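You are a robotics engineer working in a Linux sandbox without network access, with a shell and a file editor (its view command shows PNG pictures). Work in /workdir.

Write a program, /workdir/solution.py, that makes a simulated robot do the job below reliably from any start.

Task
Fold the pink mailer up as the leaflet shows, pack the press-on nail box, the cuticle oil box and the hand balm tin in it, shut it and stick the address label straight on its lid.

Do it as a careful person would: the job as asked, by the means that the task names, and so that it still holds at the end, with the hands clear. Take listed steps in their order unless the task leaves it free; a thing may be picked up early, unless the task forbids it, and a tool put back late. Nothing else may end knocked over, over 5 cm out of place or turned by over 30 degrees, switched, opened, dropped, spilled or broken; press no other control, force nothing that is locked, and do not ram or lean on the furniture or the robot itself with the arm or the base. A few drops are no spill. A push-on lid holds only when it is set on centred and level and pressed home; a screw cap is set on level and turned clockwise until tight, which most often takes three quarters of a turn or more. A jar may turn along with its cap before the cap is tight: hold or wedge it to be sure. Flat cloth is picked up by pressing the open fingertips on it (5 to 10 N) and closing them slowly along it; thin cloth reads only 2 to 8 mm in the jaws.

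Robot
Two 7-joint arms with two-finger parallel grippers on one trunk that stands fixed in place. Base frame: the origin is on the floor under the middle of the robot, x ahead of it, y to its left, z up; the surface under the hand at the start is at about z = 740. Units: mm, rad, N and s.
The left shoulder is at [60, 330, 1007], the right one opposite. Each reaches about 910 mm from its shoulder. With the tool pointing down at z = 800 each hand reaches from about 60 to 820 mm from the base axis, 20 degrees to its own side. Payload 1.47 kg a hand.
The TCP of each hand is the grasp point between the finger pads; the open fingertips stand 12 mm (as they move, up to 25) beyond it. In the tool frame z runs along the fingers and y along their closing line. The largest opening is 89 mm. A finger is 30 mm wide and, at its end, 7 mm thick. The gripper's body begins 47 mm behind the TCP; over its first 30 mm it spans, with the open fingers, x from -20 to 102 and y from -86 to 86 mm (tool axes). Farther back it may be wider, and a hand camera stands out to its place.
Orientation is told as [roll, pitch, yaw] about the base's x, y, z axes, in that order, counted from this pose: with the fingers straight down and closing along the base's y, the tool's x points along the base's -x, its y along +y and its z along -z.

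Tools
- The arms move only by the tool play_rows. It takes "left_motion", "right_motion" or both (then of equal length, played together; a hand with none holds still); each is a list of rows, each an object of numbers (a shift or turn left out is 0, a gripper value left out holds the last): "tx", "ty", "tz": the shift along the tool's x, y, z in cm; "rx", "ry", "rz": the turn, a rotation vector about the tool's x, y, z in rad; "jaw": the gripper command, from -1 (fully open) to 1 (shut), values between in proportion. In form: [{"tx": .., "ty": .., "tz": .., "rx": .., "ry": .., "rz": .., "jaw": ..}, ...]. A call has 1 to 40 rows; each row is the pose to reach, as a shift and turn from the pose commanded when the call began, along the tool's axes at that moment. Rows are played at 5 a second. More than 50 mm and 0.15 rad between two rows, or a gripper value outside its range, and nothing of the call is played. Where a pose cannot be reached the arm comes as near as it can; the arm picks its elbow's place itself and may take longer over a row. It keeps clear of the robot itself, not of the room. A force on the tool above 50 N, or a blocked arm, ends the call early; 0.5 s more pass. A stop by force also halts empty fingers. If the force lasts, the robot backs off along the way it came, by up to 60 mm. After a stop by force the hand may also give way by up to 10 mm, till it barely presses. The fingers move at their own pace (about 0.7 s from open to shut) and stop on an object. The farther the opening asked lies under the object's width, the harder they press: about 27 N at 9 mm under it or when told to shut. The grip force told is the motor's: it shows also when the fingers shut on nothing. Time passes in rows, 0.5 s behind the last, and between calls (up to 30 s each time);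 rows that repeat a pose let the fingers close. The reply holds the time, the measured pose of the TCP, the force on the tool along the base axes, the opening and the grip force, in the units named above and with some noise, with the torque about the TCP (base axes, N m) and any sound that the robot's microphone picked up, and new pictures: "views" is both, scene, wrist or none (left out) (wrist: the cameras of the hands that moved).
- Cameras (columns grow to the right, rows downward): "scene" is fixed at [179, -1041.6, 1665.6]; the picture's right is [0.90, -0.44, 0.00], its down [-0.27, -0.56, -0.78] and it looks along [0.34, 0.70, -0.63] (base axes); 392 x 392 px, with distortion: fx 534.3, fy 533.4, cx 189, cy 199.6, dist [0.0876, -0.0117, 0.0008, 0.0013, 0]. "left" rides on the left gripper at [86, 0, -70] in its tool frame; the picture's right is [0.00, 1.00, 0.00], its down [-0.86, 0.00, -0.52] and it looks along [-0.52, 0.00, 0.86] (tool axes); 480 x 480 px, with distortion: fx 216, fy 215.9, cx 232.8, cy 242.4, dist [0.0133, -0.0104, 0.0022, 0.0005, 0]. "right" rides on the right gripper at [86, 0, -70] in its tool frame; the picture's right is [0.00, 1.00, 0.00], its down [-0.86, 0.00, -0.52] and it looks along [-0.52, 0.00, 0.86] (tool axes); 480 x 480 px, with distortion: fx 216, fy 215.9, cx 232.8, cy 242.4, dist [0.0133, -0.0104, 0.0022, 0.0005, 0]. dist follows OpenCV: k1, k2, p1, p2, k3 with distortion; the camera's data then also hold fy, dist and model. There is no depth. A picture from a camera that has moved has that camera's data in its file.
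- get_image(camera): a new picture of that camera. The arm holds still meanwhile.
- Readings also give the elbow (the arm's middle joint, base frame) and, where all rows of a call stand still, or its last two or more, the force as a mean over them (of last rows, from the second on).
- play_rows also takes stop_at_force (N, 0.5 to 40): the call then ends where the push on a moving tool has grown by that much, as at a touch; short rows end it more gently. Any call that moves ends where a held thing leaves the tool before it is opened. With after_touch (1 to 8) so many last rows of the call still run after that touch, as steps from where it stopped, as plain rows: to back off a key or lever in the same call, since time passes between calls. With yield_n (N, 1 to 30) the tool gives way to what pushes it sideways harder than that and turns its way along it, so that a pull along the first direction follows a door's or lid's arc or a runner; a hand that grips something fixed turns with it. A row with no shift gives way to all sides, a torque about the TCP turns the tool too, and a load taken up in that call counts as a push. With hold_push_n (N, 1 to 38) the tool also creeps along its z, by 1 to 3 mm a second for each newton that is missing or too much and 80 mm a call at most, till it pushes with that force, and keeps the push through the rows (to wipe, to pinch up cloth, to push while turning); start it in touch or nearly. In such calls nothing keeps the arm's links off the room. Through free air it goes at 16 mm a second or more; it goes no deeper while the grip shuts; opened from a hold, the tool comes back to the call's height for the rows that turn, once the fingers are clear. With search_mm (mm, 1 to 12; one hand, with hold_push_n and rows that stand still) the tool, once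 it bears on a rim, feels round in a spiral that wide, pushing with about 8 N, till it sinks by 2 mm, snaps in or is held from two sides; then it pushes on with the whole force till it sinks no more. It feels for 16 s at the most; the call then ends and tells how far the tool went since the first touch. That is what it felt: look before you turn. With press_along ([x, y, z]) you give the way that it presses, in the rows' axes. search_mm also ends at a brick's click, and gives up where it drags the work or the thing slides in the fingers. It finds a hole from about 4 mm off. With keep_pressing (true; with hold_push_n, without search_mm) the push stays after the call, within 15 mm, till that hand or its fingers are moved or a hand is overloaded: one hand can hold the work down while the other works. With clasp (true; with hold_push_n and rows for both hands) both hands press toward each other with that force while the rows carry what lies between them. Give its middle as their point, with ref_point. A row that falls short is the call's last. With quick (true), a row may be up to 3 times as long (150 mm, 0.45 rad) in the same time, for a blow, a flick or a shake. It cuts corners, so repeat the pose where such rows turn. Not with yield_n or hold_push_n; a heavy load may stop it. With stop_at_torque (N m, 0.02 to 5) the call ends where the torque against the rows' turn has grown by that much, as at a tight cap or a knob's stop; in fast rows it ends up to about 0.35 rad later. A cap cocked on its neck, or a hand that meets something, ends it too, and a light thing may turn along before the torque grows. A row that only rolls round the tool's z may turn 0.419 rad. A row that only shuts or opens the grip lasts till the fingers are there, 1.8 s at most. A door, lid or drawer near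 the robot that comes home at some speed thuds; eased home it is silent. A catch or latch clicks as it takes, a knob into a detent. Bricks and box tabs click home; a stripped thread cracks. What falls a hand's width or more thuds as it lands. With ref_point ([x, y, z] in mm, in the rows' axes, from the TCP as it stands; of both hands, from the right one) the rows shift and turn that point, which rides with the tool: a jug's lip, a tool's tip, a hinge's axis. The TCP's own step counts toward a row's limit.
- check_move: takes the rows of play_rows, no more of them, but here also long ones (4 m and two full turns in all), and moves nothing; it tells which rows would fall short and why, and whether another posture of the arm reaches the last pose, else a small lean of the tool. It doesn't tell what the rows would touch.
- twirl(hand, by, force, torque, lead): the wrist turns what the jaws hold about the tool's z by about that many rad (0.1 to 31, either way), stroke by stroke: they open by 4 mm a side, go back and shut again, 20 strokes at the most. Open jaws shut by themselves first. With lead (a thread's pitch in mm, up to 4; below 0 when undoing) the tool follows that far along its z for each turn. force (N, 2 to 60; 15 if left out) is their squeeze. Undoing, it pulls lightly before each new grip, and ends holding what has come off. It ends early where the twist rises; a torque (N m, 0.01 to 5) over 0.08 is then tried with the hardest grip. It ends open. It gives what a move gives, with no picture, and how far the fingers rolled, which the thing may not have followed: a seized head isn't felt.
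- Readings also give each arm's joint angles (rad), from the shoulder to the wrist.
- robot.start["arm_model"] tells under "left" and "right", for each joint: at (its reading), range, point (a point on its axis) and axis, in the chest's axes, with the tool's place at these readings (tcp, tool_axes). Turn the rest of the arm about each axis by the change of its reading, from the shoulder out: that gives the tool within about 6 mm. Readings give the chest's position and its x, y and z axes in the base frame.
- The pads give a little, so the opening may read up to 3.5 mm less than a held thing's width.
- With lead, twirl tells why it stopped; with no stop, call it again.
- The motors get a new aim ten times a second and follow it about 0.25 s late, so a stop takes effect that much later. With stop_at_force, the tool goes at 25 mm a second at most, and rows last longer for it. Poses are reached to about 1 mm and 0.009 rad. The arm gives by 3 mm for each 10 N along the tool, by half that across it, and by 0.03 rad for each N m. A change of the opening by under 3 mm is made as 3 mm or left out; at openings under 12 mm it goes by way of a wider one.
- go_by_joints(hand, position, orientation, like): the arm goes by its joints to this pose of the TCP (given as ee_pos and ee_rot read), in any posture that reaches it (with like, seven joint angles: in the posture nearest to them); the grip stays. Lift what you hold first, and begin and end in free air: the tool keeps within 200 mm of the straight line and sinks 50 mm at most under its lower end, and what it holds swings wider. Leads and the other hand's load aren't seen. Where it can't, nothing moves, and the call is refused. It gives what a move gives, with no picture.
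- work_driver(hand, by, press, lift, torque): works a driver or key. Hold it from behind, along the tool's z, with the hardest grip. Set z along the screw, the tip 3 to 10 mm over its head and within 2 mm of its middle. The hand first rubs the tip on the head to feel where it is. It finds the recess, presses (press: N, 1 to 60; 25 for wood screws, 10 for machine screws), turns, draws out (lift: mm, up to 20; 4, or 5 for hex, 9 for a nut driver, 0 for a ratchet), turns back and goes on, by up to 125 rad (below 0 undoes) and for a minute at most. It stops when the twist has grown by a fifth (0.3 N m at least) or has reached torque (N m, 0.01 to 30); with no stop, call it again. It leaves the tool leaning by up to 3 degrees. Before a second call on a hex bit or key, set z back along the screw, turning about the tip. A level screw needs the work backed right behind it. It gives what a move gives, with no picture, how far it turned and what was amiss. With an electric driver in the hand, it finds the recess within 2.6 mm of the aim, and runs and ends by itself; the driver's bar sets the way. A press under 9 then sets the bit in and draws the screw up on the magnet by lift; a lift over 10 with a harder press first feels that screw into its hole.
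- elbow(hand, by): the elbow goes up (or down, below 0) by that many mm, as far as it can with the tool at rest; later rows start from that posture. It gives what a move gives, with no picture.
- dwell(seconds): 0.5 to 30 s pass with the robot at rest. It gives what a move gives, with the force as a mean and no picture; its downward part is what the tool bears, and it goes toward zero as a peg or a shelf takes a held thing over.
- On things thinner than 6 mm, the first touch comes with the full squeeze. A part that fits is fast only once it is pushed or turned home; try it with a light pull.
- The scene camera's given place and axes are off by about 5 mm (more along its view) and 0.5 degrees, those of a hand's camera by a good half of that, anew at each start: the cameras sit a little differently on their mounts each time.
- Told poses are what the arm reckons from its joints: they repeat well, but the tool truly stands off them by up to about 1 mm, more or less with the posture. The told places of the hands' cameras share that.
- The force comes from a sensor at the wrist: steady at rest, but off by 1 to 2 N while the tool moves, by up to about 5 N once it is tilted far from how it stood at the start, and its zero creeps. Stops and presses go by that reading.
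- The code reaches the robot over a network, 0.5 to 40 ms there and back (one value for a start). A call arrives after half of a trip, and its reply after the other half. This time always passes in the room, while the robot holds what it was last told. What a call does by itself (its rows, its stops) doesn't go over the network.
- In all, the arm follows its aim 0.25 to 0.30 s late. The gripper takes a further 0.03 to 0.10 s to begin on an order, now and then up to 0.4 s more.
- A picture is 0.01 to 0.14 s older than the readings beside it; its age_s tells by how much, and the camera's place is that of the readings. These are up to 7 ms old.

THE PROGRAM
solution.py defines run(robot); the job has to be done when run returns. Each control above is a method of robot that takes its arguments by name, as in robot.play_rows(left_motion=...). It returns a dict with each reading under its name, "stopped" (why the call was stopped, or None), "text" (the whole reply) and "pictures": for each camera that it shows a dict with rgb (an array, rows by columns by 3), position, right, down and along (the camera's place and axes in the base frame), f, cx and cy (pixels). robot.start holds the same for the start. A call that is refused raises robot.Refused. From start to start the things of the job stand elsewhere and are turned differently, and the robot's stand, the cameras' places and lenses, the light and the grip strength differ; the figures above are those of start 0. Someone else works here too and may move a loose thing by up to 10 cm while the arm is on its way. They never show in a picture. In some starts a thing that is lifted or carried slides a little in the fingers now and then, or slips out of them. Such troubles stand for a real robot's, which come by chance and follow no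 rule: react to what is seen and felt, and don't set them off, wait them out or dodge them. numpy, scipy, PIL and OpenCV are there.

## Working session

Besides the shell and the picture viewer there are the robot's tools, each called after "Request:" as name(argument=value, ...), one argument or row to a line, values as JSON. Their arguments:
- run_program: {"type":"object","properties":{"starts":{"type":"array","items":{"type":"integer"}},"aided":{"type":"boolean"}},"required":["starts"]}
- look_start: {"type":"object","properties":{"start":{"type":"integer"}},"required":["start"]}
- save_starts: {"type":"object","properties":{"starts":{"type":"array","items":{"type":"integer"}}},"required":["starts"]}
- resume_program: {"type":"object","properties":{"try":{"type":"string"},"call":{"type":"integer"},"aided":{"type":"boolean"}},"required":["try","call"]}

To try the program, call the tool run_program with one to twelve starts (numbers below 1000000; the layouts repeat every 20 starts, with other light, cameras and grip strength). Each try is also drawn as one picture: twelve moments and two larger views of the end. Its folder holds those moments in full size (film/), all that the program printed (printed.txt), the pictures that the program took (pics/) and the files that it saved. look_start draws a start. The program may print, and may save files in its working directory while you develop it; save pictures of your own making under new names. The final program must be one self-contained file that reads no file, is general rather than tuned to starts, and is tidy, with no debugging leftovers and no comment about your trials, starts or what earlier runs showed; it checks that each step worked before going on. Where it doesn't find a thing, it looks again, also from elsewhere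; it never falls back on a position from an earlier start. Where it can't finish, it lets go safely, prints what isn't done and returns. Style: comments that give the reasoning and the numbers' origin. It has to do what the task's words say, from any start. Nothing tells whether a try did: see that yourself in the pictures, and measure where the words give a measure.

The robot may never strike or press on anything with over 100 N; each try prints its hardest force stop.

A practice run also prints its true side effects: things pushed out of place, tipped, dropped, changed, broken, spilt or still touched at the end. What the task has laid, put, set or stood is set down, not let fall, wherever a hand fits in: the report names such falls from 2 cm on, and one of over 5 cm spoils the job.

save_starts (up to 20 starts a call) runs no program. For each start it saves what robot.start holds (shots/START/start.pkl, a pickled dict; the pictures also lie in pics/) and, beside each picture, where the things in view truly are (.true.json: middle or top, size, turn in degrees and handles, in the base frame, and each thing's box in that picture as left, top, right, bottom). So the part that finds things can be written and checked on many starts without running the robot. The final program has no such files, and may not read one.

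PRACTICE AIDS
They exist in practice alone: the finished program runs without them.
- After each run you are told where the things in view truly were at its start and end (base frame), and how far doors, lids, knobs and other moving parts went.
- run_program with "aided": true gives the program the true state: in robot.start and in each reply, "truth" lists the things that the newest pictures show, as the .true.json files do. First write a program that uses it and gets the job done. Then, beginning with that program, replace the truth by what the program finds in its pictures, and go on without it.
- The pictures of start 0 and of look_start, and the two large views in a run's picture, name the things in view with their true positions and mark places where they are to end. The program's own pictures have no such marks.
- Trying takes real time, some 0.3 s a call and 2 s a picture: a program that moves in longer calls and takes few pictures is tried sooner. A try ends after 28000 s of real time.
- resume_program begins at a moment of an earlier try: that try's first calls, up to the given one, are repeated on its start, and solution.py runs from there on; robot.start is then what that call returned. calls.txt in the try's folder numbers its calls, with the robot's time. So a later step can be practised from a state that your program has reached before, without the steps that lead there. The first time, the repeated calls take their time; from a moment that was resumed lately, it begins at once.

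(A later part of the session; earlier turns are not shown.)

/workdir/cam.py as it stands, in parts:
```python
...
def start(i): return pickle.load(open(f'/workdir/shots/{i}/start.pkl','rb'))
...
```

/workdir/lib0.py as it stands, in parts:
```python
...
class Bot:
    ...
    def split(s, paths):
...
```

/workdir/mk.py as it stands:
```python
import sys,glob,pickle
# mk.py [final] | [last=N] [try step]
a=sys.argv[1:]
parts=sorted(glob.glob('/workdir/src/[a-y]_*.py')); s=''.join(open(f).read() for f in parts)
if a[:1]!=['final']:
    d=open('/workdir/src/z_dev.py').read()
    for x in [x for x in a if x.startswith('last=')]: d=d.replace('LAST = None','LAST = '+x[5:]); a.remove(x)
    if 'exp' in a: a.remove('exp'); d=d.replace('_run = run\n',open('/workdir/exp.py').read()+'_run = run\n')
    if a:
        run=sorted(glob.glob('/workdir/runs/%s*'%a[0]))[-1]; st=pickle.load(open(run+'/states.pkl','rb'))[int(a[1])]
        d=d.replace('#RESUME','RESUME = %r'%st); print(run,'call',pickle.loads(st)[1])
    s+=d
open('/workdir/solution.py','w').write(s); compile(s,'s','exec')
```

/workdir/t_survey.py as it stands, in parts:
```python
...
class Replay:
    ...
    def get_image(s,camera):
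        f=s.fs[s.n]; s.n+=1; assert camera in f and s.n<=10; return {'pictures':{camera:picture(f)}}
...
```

```bash
cd /workdir && cat src/e_fold.py
```

```text
# ---------------------------------------------------------------- folding the tray
# A crease that is bent and let go keeps only about 0.57 of (bend - 10 degrees), so every panel is
# bent far past the angle at which it is to stay. All poses are worked out in the mailer's frame.

HELD_CARD = (1.5, 5.0)                           # the opening with one layer of card in the jaws
HELD_SIDE = (7.0, 12.0)                          # and with the three layers of a rolled side wall
LID_AT = vec(0, 61.0, 60.3)                      # the lid's foot, with the back wall upright
FLAPS = [(-223, 223, -60, 60)]                   # room that the side panels take while they lie flat
WALLED = FLAPS + [(-150, 150, 60, 110)]          # with the back wall, its ears and the wings' feet
BLANK = FLAPS + [(-150, 150, -118, 118), (-136, 136, 118, 225), (-83, 83, 225, 283)]
# Corners of the shut fingers' end, from its middle: the pads, and the ribs on their backs.
FINGER_END = np.array([(i * x, j * y, z) for x, y, z in ((15, 6, 0), (8, 12.6, -7.5))
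                       for i in (-1, 1) for j in (-1, 1)])


def holds(arms, side, limits=HELD_CARD):
    return limits[0] < arms.gap(side) < limits[1]


def against(point, normal, R):
    """Shut fingers that just touch the face of the card whose middle is at `point`."""
    return tips_at(point + normal * (MID + (-(FINGER_END @ R.T) @ normal).max()), R, 0)


def push_to_edge(bench):
    """Flat card can't be picked off the table, so slide the blank until its front wall overhangs
    the edge by 34 mm. Fingertips pressed on it slip as readily as it does; instead they stand on the
    table in the two corners behind the side panels, which also turns it square."""
    arms = bench.arms

    def behind(frame, room, w):
        # The lean lifts the cameras over the feeder.
        return {s: arms.eased(s, frame(tips_at((s * 174, 62 + room, w), aim((s * 0.12, 0, -1), s * X), 0)))
                for s in NAME}

    def paths(*stops):
        return {s: [stop[s] for stop in stops] for s in NAME}

    for attempt in range(6):
        box, goal = bench.box, bench.roomiest(BLANK, [bench.edge + 84], (0, bench.mailer["y"]))
        shift, turn = goal.origin - box.origin, goal.yaw - box.yaw
        if shift[0] > -6 and abs(turn) < 4:
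            return
        arms.fly(behind(box, 8, 120))
        bench.see_mailer([LEFT, RIGHT])
        if np.linalg.norm(bench.box.origin - box.origin) > 5:
            continue
        arms.play(paths(*[behind(box, 8, w) for w in (14, 10, 7, 5)]))
        n = int(np.hypot(np.linalg.norm(shift), 3 * turn) / 8) + 2
        way = [behind(Frame(box.origin + shift * t, box.yaw + turn * t), 0, 2.5) for t in np.linspace(0, 1, n)]
        arms.play(paths(*[behind(box, 8, 2.5)] * 4, *way, way[-1]), hold_push_n=4)
        arms.play(paths(behind(goal, 5, 10), behind(goal, 5, 120)))
        bench.mailer.update(x=goal.origin[0], y=goal.origin[1], yaw=goal.yaw)
        bench.see_mailer([LEFT, RIGHT])
    raise Trouble("the blank could not be slid to the table's edge")


def wall_grip(side, wall, gap):
    """Jaws 24 mm deep astride the front wall, which stands at `wall` degrees. The hand tilts 20 degrees
    to its own side, so that both hands fit on the wall."""
    c, s = cos_sin(wall)
    w = max(MID + WALL_V * s - 24, 10)
    return tips_at((side * 31, -WALL_V - c * (WALL_V + w / s) / 2, w), aim((-side * 0.364, 0, -1), side * X), gap)


def set_down(arms, side):
    """Lower the held front wall by touch: its springy crease would keep the floor off the table."""
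    arms.move(side, arms.at[side].raised(-20), step=2, stop_at_force=3)
    arms.ease(side)


def take_wall(bench, side):
    """Grip the front wall from above and free the other hand. The closing jaws draw the wall upright,
    and rise with its edge, which would stick on the pad."""
    arms = bench.arms
    if bench.holder == side:
        return
    bench.inspect(side, 270, {"front": 25})
    box, wall = bench.box, min(bench.mailer["front"], 90)
    if wall < 25:
        raise Trouble("the front wall does not stand up")
    arms.fly({side: box(wall_grip(side, wall, 70)).backed(60)})
    arms.move(side, *[box(wall_grip(side, wall, gap)) for gap in (70, 55, 40)],
              *[box(wall_grip(side, a, 24 / np.tan(np.radians(a)))) for a in np.linspace(max(wall, 35), 90, 5)],
              *[box(wall_grip(side, 90, 0))] * 2)
    if not holds(arms, side, (1.5, 8)):
        raise Trouble("the front wall could not be gripped")
    if bench.holder:
        let_go(bench, bench.holder)
    else:
        set_down(arms, side)
    bench.holder, bench.mailer["front"] = side, 88.0


def take_side(bench, side):
    """Grip a rolled side wall from above, unless that hand has kept hold of it."""
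    arms = bench.arms
    if bench.holder == side:
        return
    bench.inspect(side, 25, {"lid": 4}, spread=True)
    pose = bench.box(tips_at((side * EAR_U, -15, 30), aim(-Z, -Y), 0))
    arms.fly({side: pose.raised(70).opened(36)})
    arms.move(side, pose.opened(36))
    arms.grip(side, 0)
    if not holds(arms, side, HELD_SIDE):
        raise Trouble(f"the {NAME[side]} wall could not be gripped")
    bench.holder = side


def let_go(bench, side):
    bench.arms.grip(side, 25, rows=4)
    bench.arms.move(side, bench.arms.at[side].backed(70))


def pin(bench, side, u, v):
    """Hold the card down with the shut fingertips, leaning out of the other hand's way."""
    pose = bench.arms.eased(side, bench.box(tips_at((u, v, 12), aim((-0.4 * side, -0.3, -1), side * X), 0)))
    bench.arms.fly({side: pose.raised(35)})
    bench.arms.move(side, pose)
    bench.arms.press(side, 25, keep=True)


def wall_push(side, u, wall):
    """Shut fingers under the front wall, 40 mm from its crease. They lean by 32 degrees, so up to
    58 the wall's edge rides on them, and from there on their tips push its face."""
    c, s = cos_sin(wall)
    along, outward = vec(0, -c, s), vec(0, -s, -c)
    crease, R = vec(u, -WALL_V, MID), aim((0, np.tan(np.radians(32)), -1), -side * X)
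    if wall > 58:
        return against(crease + along * 40, outward, R)
    back = np.cross(X, R[:, 2])
    return tips_at(crease + along * 58.5 + outward * MID - back * 12.6 + R[:, 2] * 30, R, 0)


def raise_front_wall(bench):
    """One hand pins the floor. The other reaches under the overhanging wall and pushes it over to
    135 degrees, which leaves it at 65. Then it can be taken from above."""
    arms = bench.arms
    if bench.mailer["front"] > 30:
        return take_wall(bench, LEFT)
    push_to_edge(bench)
    # The farther hand pushes, on the far part of the wall: a nearer arm would have to fold up.
    # The pin stands in line with the push, or the blank would turn about it.
    box, side = bench.box, LEFT if bench.mailer["y"] < 0 else RIGHT
    u = np.clip(box.origin[1] - side * 60, -60, 60)
    under = box(wall_push(side, u, -10))
    bench.hover(side, 90, 0)
    pin(bench, -side, u, 35)
    arms.fly({side: under.shifted(box.way(0, -40, 70))})
    path = [box(wall_push(side, u, a)) for a in (*range(-10, 136, 5), 135, *range(120, 59, -15))]
    arms.move(side, under.shifted(box.way(0, -30, 0)), *path, path[-1].backed(70))
    arms.move(-side, arms.at[-side].backed(50))
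    for hand in (side, -side):
        bench.hover(hand, 270)
    bench.mailer["front"] = 65.0
    take_wall(bench, LEFT)


def crease_back_wall(bench):
    """The long lid hangs on the back wall and would give first, so the crease is made from the other
    side: the lid is pinned and the floor swung over the back wall by the front wall, to 145 degrees,
    where the ears meet the side panels. Set down again, the wall stands at about 60 degrees."""
    arms = bench.arms
    take_wall(bench, LEFT)
    bench.see_mailer([RIGHT, LEFT], {"front": 5})
    grip = bench.box.local(arms.at[LEFT]).turned(-X, vec(0, -WALL_V, MID), 90 - bench.mailer["front"])
    # Near enough for the hand to reach over, with the crease on the table and clear of the leaflet.
    x = np.clip(400, bench.edge - 40, bench.edge + 20)
    here = bench.roomiest(BLANK, [x], (x, np.clip(bench.mailer["y"], -60, 20)), tall=[(-223, 223, 60, 165)])

    def swung(box, floor, wall, lift=0.0):
        return box(grip.turned(-X, vec(0, -WALL_V, MID), wall - 90)
                   .turned(-X, vec(0, WALL_V, MID), floor)).raised(lift)

    def wall(floor):
        return np.interp(floor, (0, 100, 145), (90, -10, -25))      # keeps the hand nearly upright

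    bench.slide(LEFT, here)
    # From 25 degrees on, a lid that an earlier swing has left standing lies low enough to be pinned.
    arms.move(LEFT, *[swung(here, a, wall(a)) for a in range(5, 26, 5)])
    pin(bench, RIGHT, 60, 180)
    arms.move(LEFT, *[swung(here, a, wall(a)) for a in range(30, 121, 5)])
    # Past the upright the crease can no longer skid through under the hand, and the pin can go.
    away = arms.at[RIGHT].backed(30)
    arms.move(RIGHT, away, away.shifted(here.way(150, -20, 120)))
    arms.move(LEFT, *[swung(here, a, wall(a), -1) for a in (*range(125, 146, 5), 145, 145)])
    arms.move(LEFT, *[swung(here, a, wall(a), (145 - a) / 6) for a in range(140, 94, -5)],
              *[swung(here, a, max(-10, 90 - 1.25 * a), min(8, a / 10)) for a in range(90, -1, -5)])
    bench.mailer["back"] = 60.0
    if not holds(arms, LEFT):
        raise Trouble("the front wall slipped out of the fingers")
    bench.slide(LEFT, place_for_ears(bench, LEFT))
    set_down(arms, LEFT)                                 # the wall may have slid in the fingers
    bench.inspect(RIGHT, 270, {"back": 10, "lid": 4, "front": 4})
    if bench.mailer["back"] < 50:
        raise Trouble("the back wall does not stand up")


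def tray_xs(bench):
    """From where the whole floor lies on the table to a little behind that."""
    return bench.edge + np.arange(65, 131, 5.0)


def place_for_ears(bench, side):
    """The right hand needs room by the feeder; the left one for getting under the left panel later."""
    if side == RIGHT:
        return bench.roomiest(WALLED, tray_xs(bench), (450, -40), tall=[(0, 290, -110, 90), (0, 265, 90, 145)])
    return bench.roomiest(WALLED, tray_xs(bench), (450, -80), low=[(-255, 0, -40, 10)])


def ear_push(side, end, wall, ear, lean, out=34, up=22, forward=0):
    """Shut fingers behind the ear of that wall, `out` from its crease and `up` along the wall."""
    c, s = cos_sin(wall)
    along, inward = vec(0, end * c, s), vec(0, -end * s, c)
    c, s = cos_sin(ear)
    point = vec(side * EAR_U, end * WALL_V, MID) + along * up + (side * X * c + inward * s) * out
    R = aim(-Z - side * X * np.tan(np.radians(lean)) + Y * np.tan(np.radians(forward)), -Y)
    return against(point, side * X * s - inward * c, R)


def fold_ears(bench, side):
    """Sweep both ears of one side round to 170 degrees, which leaves them at about 85. The hand
    comes back the same way, so that it doesn't brush them open."""
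    arms = bench.arms
    take_wall(bench, -side)
    bench.slide(-side, place_for_ears(bench, side))
    bench.inspect(side, 25, {"back": 5, "lid": 4, "front": 4}, spread=True)
    box, wall = bench.box, bench.mailer["back"]
    sweep = (*range(-10, 171, 12), 170, *range(150, 69, -20))

    def front(ear):
        return arms.eased(side, box(ear_push(side, FRONT, 90, ear, 15)))

    def back(ear):
        # The hand starts out sideways to get in under the wing, and ends leaning away from the lid.
        return box(ear_push(side, BACK, wall, ear, np.interp(ear, (45, 100), (40, 15)),
                            np.interp(ear, (0, 60), (42, 34)), np.interp(ear, (0, 60), (22, 18)),
                            np.interp(ear, (45, 100), (0, 10 + max(0, wall - 65)))))

    arms.fly({side: front(-20).raised(70)})
    arms.move(side, front(-20), *map(front, sweep), front(70).raised(60))
    beside = back(-15).shifted(box.way(side * 32, 0, 25))
    arms.move(side, beside.shifted(box.way(0, -60, 30)), beside, back(-15))
    arms.move(side, *map(back, sweep), back(70).shifted(box.way(side * 30, -30, 60)))
    bench.mailer.update(ears(side, 85.0))
    # An ear that still stands out takes up 2 % of the picture's pink.
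    views = bench.inspect(side, 25, {"back": 5, "lid": 4}, spread=True, out=235)[:1]
    folded, flat = (likeness(views, mailer_shape({**bench.mailer, **ears(side, deg)}), PINK) for deg in (85, 0))
    if flat > folded + 0.01:
        bench.mailer.update(ears(side, 0.0))
        raise Trouble(f"the {NAME[side]} ears did not stay folded")


def square_walls(bench):
    """A side panel only rolls over ears whose walls stand upright, so the right hand must hold both
    walls at once, by the tips of both right ears. Pulled upright and let go, the back wall stops 10
    degrees higher than before, and then the tips are just near enough for one grip. Pushed down, the
    pads slide on the front ear and take the back ear along."""
    arms = bench.arms
    take_wall(bench, LEFT)
    bench.slide(LEFT, place_for_ears(bench, LEFT))
    # From well outside the back wall is seen edge on, which tells its angle best.
    bench.inspect(RIGHT, 25, {"back": 5, "lid": 4, "front": 4}, spread=True, out=235)
    box, leaning = bench.box, bench.mailer["back"]

    def on_back_ear(wall, u, gap):
        return box(tips_at((u, 22, 22), aim((0, 0.3, -1), -Y), gap).turned(X, vec(0, WALL_V, MID), wall - 90))

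    def on_tips(tips, gap, lean=3):
        return box(tips_at(tips, aim((0, np.tan(np.radians(lean)), -1), -Y), gap))

    closing = np.linspace(EAR_U + 3, EAR_U, 5)
    arms.fly({RIGHT: on_back_ear(leaning, closing[0], 30).backed(55)})
    arms.move(RIGHT, on_back_ear(leaning, closing[0], 30), *[on_back_ear(leaning, u, 0) for u in closing])
    if not holds(arms, RIGHT):
        raise Trouble("the right back ear could not be gripped")
    arms.move(RIGHT, *[on_back_ear(a, EAR_U, 0) for a in (*np.linspace(leaning, 88, 6), 88)])
    arms.move(RIGHT, *[on_back_ear(a, EAR_U, 0) for a in (84, 80, 76, 72, 72)])
    arms.grip(RIGHT, 26, rows=4)
    arms.move(RIGHT, on_tips((closing[0], 6, 30), 26), *[on_tips((u, 6, 30), 0) for u in closing])
    # Rocking keeps the pads sliding. If the robot stops the hand as it lands on the floor, it is there.
    with suppress(Trouble):
        arms.move(RIGHT, *[on_tips((EAR_U, np.interp(row, (6, 14), (6, -1)), 30), 0, lean)
                           for row, lean in enumerate((3, 7, 11, 7) * 4 + (3,))], hold_push_n=38)
    # Now the front ear is jammed down and its wall leans in by 2 degrees, where the side wall's top has
    # only 1.5 to spare. So the hand ends tipped back on the fingertips' rear corner, which lifts that
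    # ear by 2 mm; its body then leans the lid back by about 10 degrees.
    landed = box.local(arms.at[RIGHT]).backed(-tip_length(0)).p
    arms.move(RIGHT, *[on_tips(landed, 0, lean) for lean in (5, 7, 5, 3) * 2 + (1, -1, -3, -5, -5)], hold_push_n=35)
    arms.ease(RIGHT)
    if not holds(arms, RIGHT):
        raise Trouble("the right ears could not be gripped")
    let_go(bench, LEFT)
    bench.holder = None
    bench.mailer.update({"back": 89.0, "front": 88.0, "lid": -10.0, **ears(RIGHT, 90.0)})
    bench.try_angles(bench.inspect(LEFT, 25, {"back": 5, "lid": 4}, spread=True), ["front"])
    if bench.mailer["back"] < 83 or bench.mailer["front"] < 60:
        raise Trouble("the walls do not stand upright")
    bench.mailer["front"] = 88.0


def lean_lid_back(bench):
    """A side panel rises only 4 mm in front of the lid's wing, so the lid must not lean forward.
    Pushed back by 20 degrees, it stays at about 5."""
    def at(lid):
        c, s = cos_sin(lid)
        return bench.box(against(LID_AT + vec(-50, -100 * s, 100 * c), -Y, aim((0, 0.25, -1), -Y)))

    bench.arms.fly({LEFT: at(18).raised(30)})
    bench.arms.move(LEFT, *map(at, (18, *range(12, -21, -4), *range(-20, 19, 6))))
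    bench.mailer["lid"] = -5.0


# The fingertips' ways round a side panel: u, w, the hand's lean and its opening. Open fingers give way
# when pushed on their backs, so shut ones first raise the panel and crease its top over the ears.
# Then the outer finger backs the outer wall while the inner one draws the far half down inside.
CREASE = [(206, 9.5, 45, 0), (182, 54, 45, 0), (144, 86, 45, 0), (104, 98, 45, 0), (81, 94, 45, 0),
          (67, 81, 45, 0), (61, 65, 45, 0), (63, 55, 45, 0)]
ROLL = [(175, 62, 52, 46), (94, 68.5, 52, 46), (81.7, 54, 35, 47), (80.4, 40.3, 20, 41), (84, 33, 10, 31),
        (85, 24, 4, 29), (86, 16, 0, 30)]


def roll_side(bench, side):
    """Roll a side panel over the ears until its tabs click into the floor, and keep hold of it."""
    arms = bench.arms
    bench.inspect(side, 25, {"back": 3, "lid": 4, "front": 3}, spread=True)
    box, held = bench.box, arms.at[-side]

    def at(u, w, lean, gap):
        c, s = cos_sin(lean)
        return box(tips_at((side * u, -15, w), aim((-side * s, 0, -c), -Y), gap))

    arms.fly({side: at(262, 90, 45, 0)})
    if not bench.mailer["top", side]:
        # The other hand tips the tray by 5.5 degrees: the panel's end rises 30 mm, room for the fingers.
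        tipped = held.turned(box.way(0, -side, 0), box.point(-side * OUTER_U, 0, 0), 5.5)
        arms.play({side: [at(262, 60, 45, 0), at(226, 9.5, 45, 0), at(*CREASE[0]), at(*CREASE[0])],
                   -side: [tipped, tipped, tipped, held]})
        arms.move(side, *[at(*key) for key in (*between(CREASE, 3), CREASE[-1], *CREASE[:1:-1])], at(175, 80, 52, 0))
    bench.mailer.update(side_wall(side, SPRUNG))
    arms.heard = ""
    arms.move(side, *[at(*key) for key in (ROLL[0], *between(ROLL, 4))])
    # Two pinches bend the inner wall home, and its tabs catch in their slots. A push on the wall's
    # top seats them.
    for u in (EAR_U - 5, EAR_U):
        arms.move(side, *[at(u, 14, 0, 0)] * 8, *[at(u, 14, 0, 36)] * 5)
    arms.move(side, at(EAR_U, 90, 0, 36), *[at(EAR_U, 90, 0, 0)] * 3, at(EAR_U, 70, 0, 0))
    for newtons in (15, 25, 35):
        arms.press(side, newtons)
        if "click" in arms.heard:
            break
    arms.move(side, at(EAR_U, 90, 0, 0), *[at(EAR_U, 90, 0, 36)] * 2)
    if "click" not in arms.heard:
        raise Trouble(f"the {NAME[side]} wall did not lock")
    bench.mailer.update({**side_wall(side, LOCKED), **ears(side, 90.0)})
    arms.move(side, at(EAR_U, 30, 0, 36))
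    arms.grip(side, 0)
    if not holds(arms, side, HELD_SIDE):
        raise Trouble(f"the {NAME[side]} wall could not be gripped")
    arms.grip(-side, 30, rows=4)
    arms.move(-side, arms.at[-side].raised(85))
    bench.holder = side


def roll_left_side(bench):
    if not bench.locked(LEFT):
        square_walls(bench)
        lean_lid_back(bench)
        roll_side(bench, LEFT)


def roll_right_side(bench):
    if bench.locked(RIGHT):
        return
    take_side(bench, LEFT)
    # The right hand works from far out, so it needs room beside or before the feeder.
    bench.slide(LEFT, bench.roomiest([(-100, 223, -60, 60)], tray_xs(bench), (450, 40),
                                     tall=[(0, 370, -130, 45)], low=[(0, 255, -60, 60)]))
    roll_side(bench, RIGHT)
```

```bash
cd /workdir && python3 mk.py last=9 && cat f.sh
```

```text
# f.sh run from [n]
python3 lc.py "$1" "$2" ${3:-999} 2>/dev/null | sed -E 's/ q\[[^]]*\]//g; s/ hand=.*//; s/ t=[0-9.]+ +/ /' | cut -c1-${4:-200}
```

Request:
run_program(
  starts=[144,142],
  aided=true,
)

```text
start 144: the program ran to its end; ended at 434 s after 252 calls; force stops 0; side effects: none; picture: runs/082_start144/film.png
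truly, at the start (base frame, mm): pink mailer middle [552.0, -115.0, 741.0], turned -78.0 degrees; press-on nail box middle [544.0, 143.0, 748.0], turned 173.0 degrees; pink mailer inside top [555.0, -114.0, 743.0], turned -78.0 degrees; cuticle oil box middle [630.0, 234.0, 750.0], turned -120.0 degrees; hand balm tin middle [706.0, 119.0, 749.0], turned -99.0 degrees; address label middle [558.0, -429.0, 815.0], turned -95.0 degrees; pink mailer front wall middle [465.0, -133.0, 741.0], turned to 0.0 degrees (shut 90.0, open 0.0); pink mailer right front ear middle [491.0, -251.0, 741.0], turned to -0.0 degrees (shut 90.0, open 0.0); pink mailer right outer wall middle [578.0, -240.0, 741.0], turned to -0.0 degrees (shut 90.0, open 0.0); pink mailer left inner wall middle [512.0, 74.0, 741.0], turned to 0.0 degrees (shut 90.0, open 0.0); pink mailer left wall top middle [518.0, 43.0, 741.0], turned to 0.0 degrees (shut 90.0, open 0.0); pink mailer right wall top middle [585.0, -272.0, 741.0], turned to 0.0 degrees (shut 90.0, open 0.0); pink mailer left front ear middle [441.0, -14.0, 741.0], turned to -0.0 degrees (shut 90.0, open 0.0); pink mailer left outer wall middle [525.0, 11.0, 741.0], turned to -0.0 degrees (shut 90.0, open 0.0); pink mailer right inner wall middle [591.0, -304.0, 741.0], turned to 0.0 degrees (shut 90.0, open 0.0); pink mailer left back ear middle [612.0, 22.0, 741.0], turned to 0.0 degrees (shut 90.0, open 0.0)
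truly, at the end (base frame, mm): pink mailer middle [448.0, -169.0, 741.0], turned -90.0 degrees; press-on nail box middle [453.0, -121.0, 751.0], turned -2.0 degrees; pink mailer inside top [452.0, -169.0, 743.0], turned -90.0 degrees; cuticle oil box middle [453.0, -160.0, 753.0], turned 178.0 degrees; hand balm tin middle [448.0, -212.0, 752.0], turned -63.0 degrees; address label middle [558.0, -429.0, 815.0], turned -95.0 degrees; pink mailer left lid wing middle [512.0, -60.0, 859.0], turned to 0.1 degrees (shut 90.0, open 0.0); pink mailer left wall top middle [448.0, -74.0, 801.0], turned to 85.8 degrees (shut 90.0, open 0.0); pink mailer tuck flap middle [519.0, -169.0, 941.0], turned to 1.2 degrees (shut 90.0, open 0.0); pink mailer right lid wing middle [513.0, -278.0, 859.0], turned to -1.1 degrees (shut 90.0, open 0.0); pink mailer left outer wall middle [448.0, -71.0, 771.0], turned to 89.5 degrees (shut 90.0, open 0.0); pink mailer left inner wall middle [448.0, -78.0, 772.0], turned to 93.5 degrees (shut 90.0, open 0.0); pink mailer lid middle [512.0, -169.0, 858.0], turned to -4.3 degrees (shut 90.0, open 0.0); pink mailer left front ear middle [414.0, -74.0, 770.0], turned to 89.5 degrees (shut 90.0, open 0.0); pink mailer left back ear middle [481.0, -74.0, 770.0], turned to 89.5 degrees (shut 90.0, open 0.0); pink mailer right wall top middle [448.0, -264.0, 801.0], turned to 88.2 degrees (shut 90.0, open 0.0)
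truly, parts that move: pink mailer front wall turns from 90 (shut) to 0 (open) degrees: 0 at the start, -22.3 to 92.3 on the way, 89.3 at the end; pink mailer right front ear turns from 90 (shut) to 0 (open) degrees: -0 at the start, -0 to 91 on the way, 89.5 at the end; pink mailer right outer wall turns from 90 (shut) to 0 (open) degrees: -0 at the start, -0 to 90.4 on the way, 89.5 at the end; pink mailer left inner wall turns from 90 (shut) to 0 (open) degrees: 0 at the start, 0 to 99.8 on the way, 93.5 at the end; pink mailer left wall top turns from 90 (shut) to 0 (open) degrees: 0 at the start, 0 to 98.3 on the way, 85.8 at the end; pink mailer right wall top turns from 90 (shut) to 0 (open) degrees: 0 at the start, 0 to 99.2 on the way, 88.2 at the end; pink mailer left front ear turns from 90 (shut) to 0 (open) degrees: -0 at the start, -0 to 90.1 on the way, 89.5 at the end; pink mailer left outer wall turns from 90 (shut) to 0 (open) degrees: -0 at the start, -1.6 to 90.5 on the way, 89.5 at the end
ENOUGH

start 142: the program ran to its end; ended at 392 s after 225 calls; force stops 0; side effects: none; picture: runs/082_start142/film.png
truly, at the start (base frame, mm): pink mailer middle [489.0, -63.0, 741.0], turned -96.0 degrees; press-on nail box middle [468.0, 258.0, 748.0], turned -52.0 degrees; pink mailer inside top [493.0, -63.0, 743.0], turned -96.0 degrees; cuticle oil box middle [557.0, 268.0, 750.0], turned -105.0 degrees; hand balm tin middle [640.0, 169.0, 749.0], turned -104.0 degrees; address label middle [481.0, -393.0, 815.0], turned -83.0 degrees; label feeder middle [531.0, -387.0, 777.0], turned -83.0 degrees; pink mailer right back ear middle [564.0, -192.0, 741.0], turned to 0.0 degrees (shut 90.0, open 0.0); pink mailer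 right lid wing middle [654.0, -189.0, 741.0], turned to 0.0 degrees (shut 90.0, open 0.0); pink mailer right inner wall middle [470.0, -255.0, 741.0], turned to 0.0 degrees (shut 90.0, open 0.0); pink mailer right wall top middle [473.0, -223.0, 741.0], turned to 0.0 degrees (shut 90.0, open 0.0); pink mailer right outer wall middle [477.0, -190.0, 741.0], turned to -0.0 degrees (shut 90.0, open 0.0); pink mailer left inner wall middle [509.0, 130.0, 741.0], turned to 0.0 degrees (shut 90.0, open 0.0); pink mailer left wall top middle [506.0, 97.0, 741.0], turned to 0.0 degrees (shut 90.0, open 0.0); pink mailer left front ear middle [415.0, 67.0, 741.0], turned to -0.0 degrees (shut 90.0, open 0.0); pink mailer left outer wall middle [502.0, 65.0, 741.0], turned to -0.0 degrees (shut 90.0, open 0.0)
truly, at the end (base frame, mm): pink mailer middle [406.0, -79.0, 741.0], turned -90.0 degrees; press-on nail box middle [411.0, -32.0, 751.0], turned 178.0 degrees; pink mailer inside top [410.0, -79.0, 743.0], turned -90.0 degrees; cuticle oil box middle [413.0, -71.0, 753.0], turned 178.0 degrees; hand balm tin middle [406.0, -122.0, 752.0], turned -79.0 degrees; address label middle [481.0, -393.0, 815.0], turned -83.0 degrees; pink mailer left lid wing middle [470.0, 29.0, 859.0], turned to 0.1 degrees (shut 90.0, open 0.0); pink mailer left wall top middle [407.0, 16.0, 801.0], turned to 87.6 degrees (shut 90.0, open 0.0); pink mailer tuck flap middle [475.0, -79.0, 941.0], turned to 0.7 degrees (shut 90.0, open 0.0); pink mailer right lid wing middle [470.0, -188.0, 859.0], turned to -1.4 degrees (shut 90.0, open 0.0); pink mailer left outer wall middle [407.0, 19.0, 771.0], turned to 89.5 degrees (shut 90.0, open 0.0); pink mailer left inner wall middle [407.0,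 12.0, 772.0], turned to 91.7 degrees (shut 90.0, open 0.0); pink mailer left front ear middle [373.0, 16.0, 770.0], turned to 89.5 degrees (shut 90.0, open 0.0); pink mailer lid middle [470.0, -79.0, 858.0], turned to -2.8 degrees (shut 90.0, open 0.0); pink mailer left back ear middle [440.0, 16.0, 770.0], turned to 89.5 degrees (shut 90.0, open 0.0); pink mailer right wall top middle [406.0, -175.0, 801.0], turned to 88.8 degrees (shut 90.0, open 0.0)
truly, parts that move: pink mailer right back ear turns from 90 (shut) to 0 (open) degrees: 0 at the start, 0 to 90.7 on the way, 89.5 at the end; pink mailer right lid wing turns from 90 (shut) to 0 (open) degrees: 0 at the start, -1.6 to 0.5 on the way, -1.4 at the end; pink mailer right inner wall turns from 90 (shut) to 0 (open) degrees: 0 at the start, 0 to 100.6 on the way, 90.5 at the end; pink mailer right wall top turns from 90 (shut) to 0 (open) degrees: 0 at the start, 0 to 99.2 on the way, 88.8 at the end; pink mailer right outer wall turns from 90 (shut) to 0 (open) degrees: -0 at the start, -0 to 90.5 on the way, 89.5 at the end; pink mailer left inner wall turns from 90 (shut) to 0 (open) degrees: 0 at the start, 0 to 100.5 on the way, 91.7 at the end; pink mailer left wall top turns from 90 (shut) to 0 (open) degrees: 0 at the start, 0 to 98.6 on the way, 87.6 at the end; pink mailer left front ear turns from 90 (shut) to 0 (open) degrees: -0 at the start, -0 to 90.1 on the way, 89.5 at the end
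ENOUGH
```

```bash
cd /workdir && sh f.sh 082_144 "==== STEP 8" 150 190 | grep -v "^ *l \[" | cut -c1-190 | head -110; grep -n "left the\|held thing" runs/082_start142/log.txt | cut -c1-260; grep -l "held thing left" runs/07[0-9]*/log.txt | wc -l; grep -h "put_in.*held thing left" runs/07*/log.txt runs/06*/log.txt | cut -c1-220
```

```text
==== STEP 8 pack the goods call 165
#166 pack_goods:1324/inspect/hover/fly l4   |l[418 121 996] F[0 0 0] w88.8/0 |r[427 -405 950] F[0 0 0] w88.8/0 T L=-4.4 RBE=89.5 RFE=89.5 RIW=91.1 ROW=89.5 RWT=88.2 (447 -169 741 -90 0)
#167 pack_goods:1324/inspect/hover/turn:274 go_by_joints 
#168 pack_goods:1324/inspect/fly l4   |l[429 -29 951] F[1 0 0] w88.8/0 T LBE=89.5 LFE=89.5 LIW=93.5 LOW=89.5 LWT=85.8
FIT pink mailer agree 624 like 0.99 [0.99, 0.98] x=447.3 y=-168.5 yaw=-90.2 back=89.0 lid=-5.3 ERR [ 0.3  0.5 -0.2]
#171 pack_goods:1332/hover/fly l4   |l[419 121 995] F[1 0 0] w88.8/0
#172 locate:1251/fly l20   |l[549 143 877] F[0 0 0] w82.0/0
SEARCH press-on nail box score 0.81 moved [ 6. 30.] ERR [0.8 1.9 0. ] ([551.0, 171.0, 748.0], 0)
FIT press-on nail box agree 496 like 1.0  x=552.4 y=172.1 yaw=-40.3 ERR [ 1.4  1.1 -0.3] 
#174 locate:1251/fly l5   |l[554 170 878] F[0 0 0] w82.0/0
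SEARCH press-on nail box score 0.83 moved [0. 0.] ERR [1.4 1.1 0. ] ([551.0, 171.0, 748.0], 0)
FIT press-on nail box agree 304 like 1.0  x=552.2 y=171.7 yaw=-40.3 ERR [ 1.2  0.7 -0.3] 
#176 pick:1264/fly l2   |l[555 170 793] F[1 0 0] w66.1/0
#177 pick:1265 l1 stop_at_force=5  |l[554 170 768] F[1 0 0] w66.1/0
#178 pick:1267/grip l5   |l[555 170 768] F[1 0 0] w51.2/12
#179 put_in:1286 l2   |l[555 170 798] F[1 0 0] w51.2/12
#180 put_in:1287/fly l15   |l[436 90 798] F[1 0 0] w51.2/13
FIT pink mailer agree 684 like 0.98  x=448.1 y=-170.3 yaw=-90.6 ERR [ 1.1 -1.3 -0.6]
#182 put_in:1290 l8   |l[448 -136 803] F[1 0 0] w51.2/13 T BW=89.1 FW=89.2
#183 put_in:1293 l1 stop_at_force=3 !! stopped in row 1 (left hand): touch |l[448 -136 771] F[1 0 0] w51.2/12 T BW=89.2 L=-4.3 (447 -170 741 -90 0)
#184 put_in:1295/grip l4   |l[448 -136 771] F[1 0 0] w57.7/0 T (447 -169 741 -90 0)
#185 put_in:1296 l2   |l[442 -136 855] F[1 0 0] w57.7/0
#186 pack_goods:1343/inspect/fly l4   |l[428 -30 950] F[1 0 0] w88.8/0
FIT pink mailer agree 642 like 0.99 [0.99, 0.98] x=448.5 y=-168.4 yaw=-90.4 back=89.0 lid=-5.0 ERR [ 1.5  0.6 -0.4]
#189 pack_goods:1332/hover/fly l4   |l[419 123 995] F[1 0 0] w88.8/0
#190 locate:1251/fly l6   |l[629 232 879] F[1 0 0] w55.7/0
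SEARCH cuticle oil box score 0.93 moved [0. 0.] ERR [1.4 0.3 0. ] ([630.0, 234.0, 750.0], 0)
FIT cuticle oil box agree 256 like 0.95  x=631.4 y=234.8 yaw=-120.0 ERR [ 1.4  0.8 -0. ] 
#192 pick:1264/fly l2   |l[628 232 796] F[1 0 0] w39.5/0
#193 pick:1265 l1 stop_at_force=5  |l[629 232 769] F[1 0 0] w39.5/0
#194 pick:1267/grip l5   |l[629 232 769] F[1 0 0] w25.5/13
#195 put_in:1286 l2   |l[628 232 799] F[1 0 -1] w25.5/13
#196 put_in:1287/fly l6   |l[436 90 799] F[1 0 0] w25.5/14
FIT pink mailer agree 714 like 0.98  x=448.7 y=-170.3 yaw=-90.5 ERR [ 1.7 -1.3 -0.5]
#198 put_in:1290 l10   |l[449 -196 805] F[0 0 0] w25.5/14
#199 put_in:1293 l1 stop_at_force=3 !! stopped in row 1 (left hand): touch |l[449 -196 775] F[0 0 0] w25.5/12 T (447 -170 741 -90 0)
#200 put_in:1295/grip l4   |l[448 -196 774] F[0 0 0] w31.9/0
#201 put_in:1296 l2   |l[443 -195 859] F[1 0 0] w31.9/0
#202 close_up:1305 l6   |l[444 -222 772] F[0 0 0] w0.0/23
#203 close_up:1306 l9   |l[445 -187 772] F[1 0 0] w0.0/22 T FW=89.3 (447 -169 741 -90 0)
#204 close_up:1307 l2   |l[445 -188 863] F[1 0 0] w0.0/22
#205 pack_goods:1343/inspect/fly l5   |l[429 -30 950] F[1 0 0] w88.8/0
FIT pink mailer agree 621 like 0.98 [0.98, 0.95] x=448.2 y=-168.0 yaw=-90.3 back=88.7 lid=-4.6 ERR [ 1.2  1.  -0.3]
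#208 pack_goods:1332/hover/fly l4   |l[419 123 994] F[1 0 0] w88.8/0
#209 locate:1251/fly l7   |l[704 117 878] F[0 0 0] w80.1/0
SEARCH hand balm tin score 0.80 moved [3. 3.] ERR [  3.4   2.8 -81. ] ([706.0, 119.0, 749.0], 0)
FIT hand balm tin agree 84 like 0.97  x=708.3 y=120.2 yaw=-0.7 ERR [  2.3   1.2 -81.7] 
#211 pick:1264/fly l2   |l[706 118 794] F[1 0 0] w64.1/0
#212 pick:1265 l1 stop_at_force=5  |l[706 118 768] F[1 0 0] w64.1/0
#213 pick:1267/grip l5   |l[706 118 768] F[1 0 0] w45.9/0
#214 pick:1269/grip l5   |l[706 118 768] F[1 0 0] w64.1/0
#215 pick:1270 l2   |l[706 118 827] F[1 0 0] w64.1/0
#216 locate:1251/fly l2   |l[706 118 877] F[1 0 0] w80.1/0
SEARCH hand balm tin score 0.00 moved [-39. -27.] ERR [-46.7  54.2 -72. ] ([716.0, 39.0, 749.0], 0)
FIT hand balm tin agree 0 like 0.0  x=669.3 y=93.2 yaw=0.0 ERR [-46.7  54.2 -72. ] 
#218 locate:1251/fly l4   |l[704 118 1027] F[1 0 0] w80.1/0
SEARCH hand balm tin score 0.84 moved [  9. -81.] ERR [  1.3   0.2 -72. ] ([716.0, 39.0, 749.0], 0)
FIT hand balm tin agree 220 like 0.98  x=717.2 y=39.0 yaw=3.0 ERR [  1.2   0.  -69. ] 
#220 pack_goods:1332/hover/fly l7   |l[421 122 995] F[1 0 0] w88.8/0
#221 locate:1251/fly l8   |l[713 38 876] F[1 0 0] w80.1/0
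SEARCH hand balm tin score 0.80 moved [0. 0.] ERR [  1.2   0.  -72. ] ([716.0, 39.0, 749.0], 0)
FIT hand balm tin agree 100 like 0.93  x=719.6 y=40.0 yaw=-3.2 ERR [  3.6   1.  -75.2] 
#223 pick:1264/fly l2   |l[718 38 794] F[1 0 0] w64.1/0
#224 pick:1265 l1 stop_at_force=5  |l[717 38 768] F[1 0 0] w64.1/0
#225 pick:1267/grip l5   |l[717 38 768] F[1 0 0] w49.6/18
#226 put_in:1286 l3   |l[718 90 798] F[1 0 0] w49.6/18
#227 put_in:1287/fly l7  !! stopped in row 7 (left hand): the held thing left the tool |l[449 89 797] F[1 0 0] w45.9/0
#228 pack_goods:1342 l2   |l[449 90 887] F[1 0 0] w45.9/0
#229 pack_goods:1343/inspect/fly l4   |l[429 -28 951] F[1 0 0] w88.8/0
FIT pink mailer agree 597 like 0.98 [0.98, 0.96] x=447.9 y=-168.7 yaw=-90.3 back=88.9 lid=-4.8 ERR [ 0.9  0.3 -0.3]
#232 pack_goods:1332/hover/fly l4   |l[419 122 995] F[1 0 0] w88.8/0
#233 locate:1251/fly l3   |l[446 88 878] F[1 0 0] w80.1/0
SEARCH hand balm tin score 0.00 moved [-39.  -6.] ERR [-138.    -1.7   88. ] ([548.0, 85.0, 749.0], 0)
FIT hand balm tin agree 0 like 0.0  x=410.0 y=83.3 yaw=0.0 ERR [-138.    -1.7   88. ] 
#235 locate:1251/fly l4   |l[446 89 1028] F[1 0 0] w80.1/0
SEARCH hand balm tin score 0.87 moved [99. -3.] ERR [ 0.   1.3 88. ] ([548.0, 85.0, 749.0], 0)
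FIT hand balm tin agree 212 like 0.95  x=550.9 y=85.6 yaw=0.5 ERR [ 2.9  0.6 88.5] 
#237 pack_goods:1332/hover/fly l2   |l[419 122 997] F[1 0 0] w88.8/0
#238 locate:1251/fly l4   |l[549 84 878] F[1 0 0] w80.1/0
SEARCH hand balm tin score 0.80 moved [-3.  0.] ERR [-0.1  0.6 88. ] ([548.0, 85.0, 749.0], 0)
FIT hand balm tin agree 160 like 0.97  x=548.9 y=85.8 yaw=0.7 ERR [ 0.9  0.8 88.7] 
#240 pick:1264/fly l2   |l[546 85 794] F[1 0 0] w64.1/0
#241 pick:1265 l1 stop_at_force=5  |l[546 85 768] F[1 0 0] w64.1/0
#242 pick:1267/grip l5   |l[546 85 768] F[1 0 0] w49.6/18
#243 put_in:1286 l2   |l[546 91 798] F[1 0 -1] w49.6/18
#244 put_in:1287/fly l4   |l[438 90 799] F[1 0 0] w49.6/18
FIT pink mailer agree 684 like 0.94  x=449.1 y=-169.8 yaw=-90.3 ERR [ 2.1 -0.8 -0.3]
#246 put_in:1290 l9   |l[447 -213 805] F[1 0 0] w49.6/18
#247 put_in:1293 l1 stop_at_force=3 !! stopped in row 1 (left hand): touch |l[448 -213 771] F[1 0 0] w49.6/18
#248 put_in:1295/grip l4   |l[448 -213 771] F[0 0 0] w56.3/0 T (448 -169 741 -90 0)
#249 put_in:1296 l2   |l[442 -212 855] F[1 0 0] w56.3/0
#250 pack_goods:1343/inspect/fly l5   |l[430 -30 950] F[1 0 0] w88.8/0
FIT pink mailer agree 612 like 0.98 [0.98, 0.96] x=448.6 y=-168.5 yaw=-90.1 back=88.9 lid=-4.7 ERR [ 0.6  0.5 -0.1]
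==== STEP 9 fold the lid's flaps call 252

20
#181 pack_goods:1234/put_in:1190/fly:235 t=339.9  l21  !! stopped in row 17 (left hand): the held thing left the tool; the commanded pose is now the measured one
#174 pack_goods:1262/put_in:1218/fly:235 t=339.0  l20  !! stopped in row 9 (left hand): the held thing left the tool; the commanded pose is now the measured one
#170 pack_goods:1264/put_in:1220/fly:235 t=331.4  l17  !! stopped in row 12 (left hand): the held thing left the tool; the commanded pose is now the measured one
#171 pack_goods:1264/put_in:1220/fly:235 t=326.9  l7  !! stopped in row 7 (left hand): the held thing left the tool; the commanded pose is now the measured one
#211 carry_out:1629/pack_goods:1293/put_in:1244/fly:235 t=378.1  l7  !! stopped in row 7 (left hand): the held thing left the tool; the commanded pose is now the measured one
#165 pack_goods:1192/put_in:1147/fly:235 t=311.6  l18  !! stopped in row 18 (left hand): the held thing left the tool; the commanded pose is now the measured one
#199 pack_goods:1192/put_in:1150 t=357.5  l10  !! stopped in row 1 (left hand): the held thing left the tool; the commanded pose is now the measured one
#233 pack_goods:1192/put_in:1147/fly:235 t=411.7  l5  !! stopped in row 5 (left hand): the held thing left the tool; the commanded pose is now the measured one
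```

```bash
cd /workdir && sh f.sh 082_142 "==== STEP 1" 50 190; python3 - <<'E'
from PIL import Image
import glob
print(sorted(glob.glob('/workdir/runs/081_start142/film/*')))
print(sorted(glob.glob('/workdir/runs/081_start142/pics/*.png'))[:28])
E
```

```text
==== STEP 1 raise the front wall call 17
ROOM [414.4 -65.  740.1]
#18 push_to_edge:866/fly l4r4   |l[574 100 884] F[0 0 0] w0.0/20 |r[541 -240 884] F[0 0 0] w0.0/20 T (489 -63 741 -96 0)
FIT pink mailer agree 1077 like 0.99 [0.99, 0.99] x=488.6 y=-63.8 yaw=-95.8 ERR [-0.4 -0.8  0.2] 
#21 push_to_edge:870 l6r6   |l[575 100 769] F[0 0 1] w0.0/20 |r[541 -241 769] F[0 0 0] w0.0/20
#22 push_to_edge:873 l16r16 push=4  |l[476 107 766] F[2 0 3] w0.0/20 |r[477 -237 766] F[2 -1 4] w0.0/20 T (414 -64 742 -90 0)
#23 push_to_edge:874 l4r4   |l[482 106 883] F[0 0 0] w0.0/20 |r[481 -235 882] F[0 0 0] w0.0/21 T (413 -64 742 -90 0)
FIT pink mailer agree 993 like 0.99 [0.99, 0.99] x=412.5 y=-64.7 yaw=-89.8 ERR [-0.5 -0.7  0.2] 
ROOM [414.4 -65.  740.1]
#26 raise_front_wall:969/hover/fly l5   |l[383 224 994] F[0 0 0] w0.0/20
#27 raise_front_wall:969/hover/turn:274 go_by_joints 
#28 pin:940/fly r5   |r[455 -68 809] F[0 0 0] w0.0/20
#29 pin:941 r1   |r[455 -69 774] F[0 0 0] w0.0/20
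#30 pin:942/press r6 push=25 keepTrue  |r[455 -68 770] F[-9 -5 26] w0.0/20 T (414 -64 741 -90 0)
#31 raise_front_wall:971/fly l9   |l[249 -61 789] F[1 0 0] w0.0/20
#32 raise_front_wall:973 l40   |l[271 -60 849] F[1 0 0] w0.0/20 |r[459 -68 770] F[-2 -2 25] w0.0/20 T FW=60.2 (418 -63 741 -90 0)
#33 raise_front_wall:974 r2   |r[468 -87 801] F[-1 0 0] w0.0/21 T (417 -66 742 -90 0)
#34 raise_front_wall:976/hover/fly l8   |l[382 225 995] F[0 0 0] w88.8/0
#35 raise_front_wall:976/hover/turn:274 go_by_joints 
#36 raise_front_wall:976/hover/fly r8   |r[382 -354 995] F[0 0 0] w88.5/0
#37 take_wall:900/inspect/fly l4   |l[393 76 951] F[0 0 0] w88.8/0
FIT pink mailer agree 1452 like 0.99 [0.99, 0.98] x=416.1 y=-66.7 yaw=-89.9 front=59.6 ERR [-0.9 -0.7  0.1]
#40 take_wall:904/fly l4   |l[334 -8 842] F[0 0 0] w69.7/0
#41 take_wall:905 l11   |l[357 -28 799] F[1 0 0] w2.8/8 T FW=87.9 (417 -66 743 -90 2)
#42 set_down:890 l10 stop_at_force=3 !! stopped in row 4 (left hand): touch |l[357 -28 796] F[0 0 0] w2.8/8 T FW=89.6 (417 -66 742 -90 0)
#43 ease:299 l1  
==== STEP 2 raise the back wall call 43
FIT pink mailer agree 837 like 0.99 [0.97, 1.0] x=416.8 y=-67.7 yaw=-89.7 front=89.7 ERR [-0.2 -1.7  0.3]
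ROOM [350.4 -60.  740.1]
#46 slide:803 l6   |l[291 -20 796] F[0 0 0] w2.8/9 T FW=89.2 (351 -58 742 -90 0)
#47 crease_back_wall:1002 l5   |l[302 -20 846] F[1 -1 -1] w2.8/8 T BW=3.9 FW=77.4 (361 -58 779 -90 13)
#48 pin:940/fly r8   |r[536 -128 809] F[0 0 0] w0.0/21 T BW=3.8 FW=77.6 L=3.2 (360 -58 778 -90 12)
#49 pin:941 r1   |r[537 -127 775] F[0 0 1] w0.0/21 T BW=5.0 FW=74.6 L=6.6 TF=3.0 (360 -58 775 -90 15)
#50 pin:942/press r6 push=25 keepTrue  |l[303 -20 846] F[4 -2 -2] w2.8/8 |r[537 -127 769] F[-10 -4 26] w0.0/20 T BW=6.5 FW=70.7 L=11.8 (360 -58 772 -90 18)
#51 crease_back_wall:1004 l19   |l[482 -19 902] F[1 0 6] w2.8/8 |r[539 -127 770] F[-6 -3 26] w0.0/21 T BW=114.9 FW=-11.1 (443 -57 795 -91 115)
#52 crease_back_wall:1007 r6   |r[522 -289 902] F[0 0 0] w0.0/20 T BW=115.3 FW=-11.6 (444 -57 795 -91 116)
#53 crease_back_wall:1008 l7   |l[536 -18 862] F[3 0 8] w3.1/8 T BW=137.7 FW=-26.4 L=9.7 (458 -57 783 -91 147)
#54 crease_back_wall:1009 l30   |l[292 -20 796] F[0 -1 1] w3.1/9 T BW=58.3 FW=88.7 (352 -59 742 -90 0)
ROOM [450.4 -80.  740.1]
#55 slide:803 l8   |l[392 -39 796] F[0 0 1] w2.8/8 T BW=58.2 FW=89.2 (452 -78 742 -90 0)
#56 set_down:890 l10 stop_at_force=3 !! stopped in row 2 (left hand): touch T FW=89.3
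#57 ease:299 l1   T FW=89.2
#58 crease_back_wall:1016/inspect/fly r4   |r[430 -221 950] F[0 0 0] w88.5/0 T BW=58.3 L=5.8
FIT pink mailer agree 603 like 0.99 [0.98, 1.0] x=451.0 y=-78.4 yaw=-89.9 back=58.7 lid=4.9 front=89.4 ERR [-1.  -0.4  0.1]
==== STEP 3 fold the left ears in call 60
#61 take_wall:900/inspect/fly r1   |r[432 -218 950] F[0 0 0] w88.5/0
FIT pink mailer agree 591 like 0.99 [0.99, 1.0] x=451.1 y=-78.5 yaw=-89.9 front=89.5 ERR [-0.9 -0.5  0.1]
#64 take_wall:904/fly r4   |r[392 -137 850] F[0 0 0] w69.7/0
#65 take_wall:905 r11   |r[392 -118 799] F[0 0 0] w3.1/23 T FW=89.4 (451 -78 742 -90 0)
#66 let_go:933/grip l4   |l[392 -39 796] F[0 0 0] w24.9/0 T FW=88.9 (452 -78 742 -90 0)
['/workdir/runs/081_start142/film/00_0s.png', '/workdir/runs/081_start142/film/01_26s.png', '/workdir/runs/081_start142/film/02_57s.png', '/workdir/runs/081_start142/film/03_80s.png', '/workdir/runs/081_start142/film/04_107s.png', '/workdir/runs/081_start142/film/05_141s.png', '/workdir/runs/081_start142/film/06_188s.png', '/workdir/runs/081_start142/film/07_237s.png', '/workdir/runs/081_start142/film/08_300s.png', '/workdir/runs/081_start142/film/09_376s.png', '/workdir/runs/081_start142/film/10_467s.png', '/workdir/runs/081_start142/film/11_567s.png']
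['/workdir/runs/081_start142/pics/000_left.png', '/workdir/runs/081_start142/pics/000_right.png', '/workdir/runs/081_start142/pics/000_scene.png', '/workdir/runs/081_start142/pics/003_left.png', '/workdir/runs/081_start142/pics/004_right.png', '/workdir/runs/081_start142/pics/007_left.png', '/workdir/runs/081_start142/pics/008_right.png', '/workdir/runs/081_start142/pics/010_left.png', '/workdir/runs/081_start142/pics/011_right.png', '/workdir/runs/081_start142/pics/015_left.png', '/workdir/runs/081_start142/pics/016_right.png', '/workdir/runs/081_start142/pics/018_left.png', '/workdir/runs/081_start142/pics/019_right.png', '/workdir/runs/081_start142/pics/022_left.png', '/workdir/runs/081_start142/pics/023_right.png', '/workdir/runs/081_start142/pics/028_left.png', '/workdir/runs/081_start142/pics/029_right.png', '/workdir/runs/081_start142/pics/049_left.png', '/workdir/runs/081_start142/pics/050_right.png', '/workdir/runs/081_start142/pics/051_left.png', '/workdir/runs/081_start142/pics/052_right.png', '/workdir/runs/081_start142/pics/055_left.png', '/workdir/runs/081_start142/pics/056_right.png', '/workdir/runs/081_start142/pics/062_right.png', '/workdir/runs/081_start142/pics/063_left.png', '/workdir/runs/081_start142/pics/082_right.png', '/workdir/runs/081_start142/pics/083_left.png', '/workdir/runs/081_start142/pics/085_right.png']
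```

```bash
cd /workdir && cat > solution.py <<'E'
def run(robot):
    print('\n'.join(l[:200] for l in robot.start['text'].split('\n') if not 'joint' in l and not 'elbow' in l and not l.startswith('chest'))[:1200])
    for c in ('scene','left','right'):
        r=robot.get_image(camera=c)
    for t in r.get('truth',[]):
        if t['name'] in('pink mailer','pink mailer front wall','cuticle oil box'): print({k:t[k] for k in t if k in('name','centre','yaw','tilt','now')})
E
```

```text
(no output)
```

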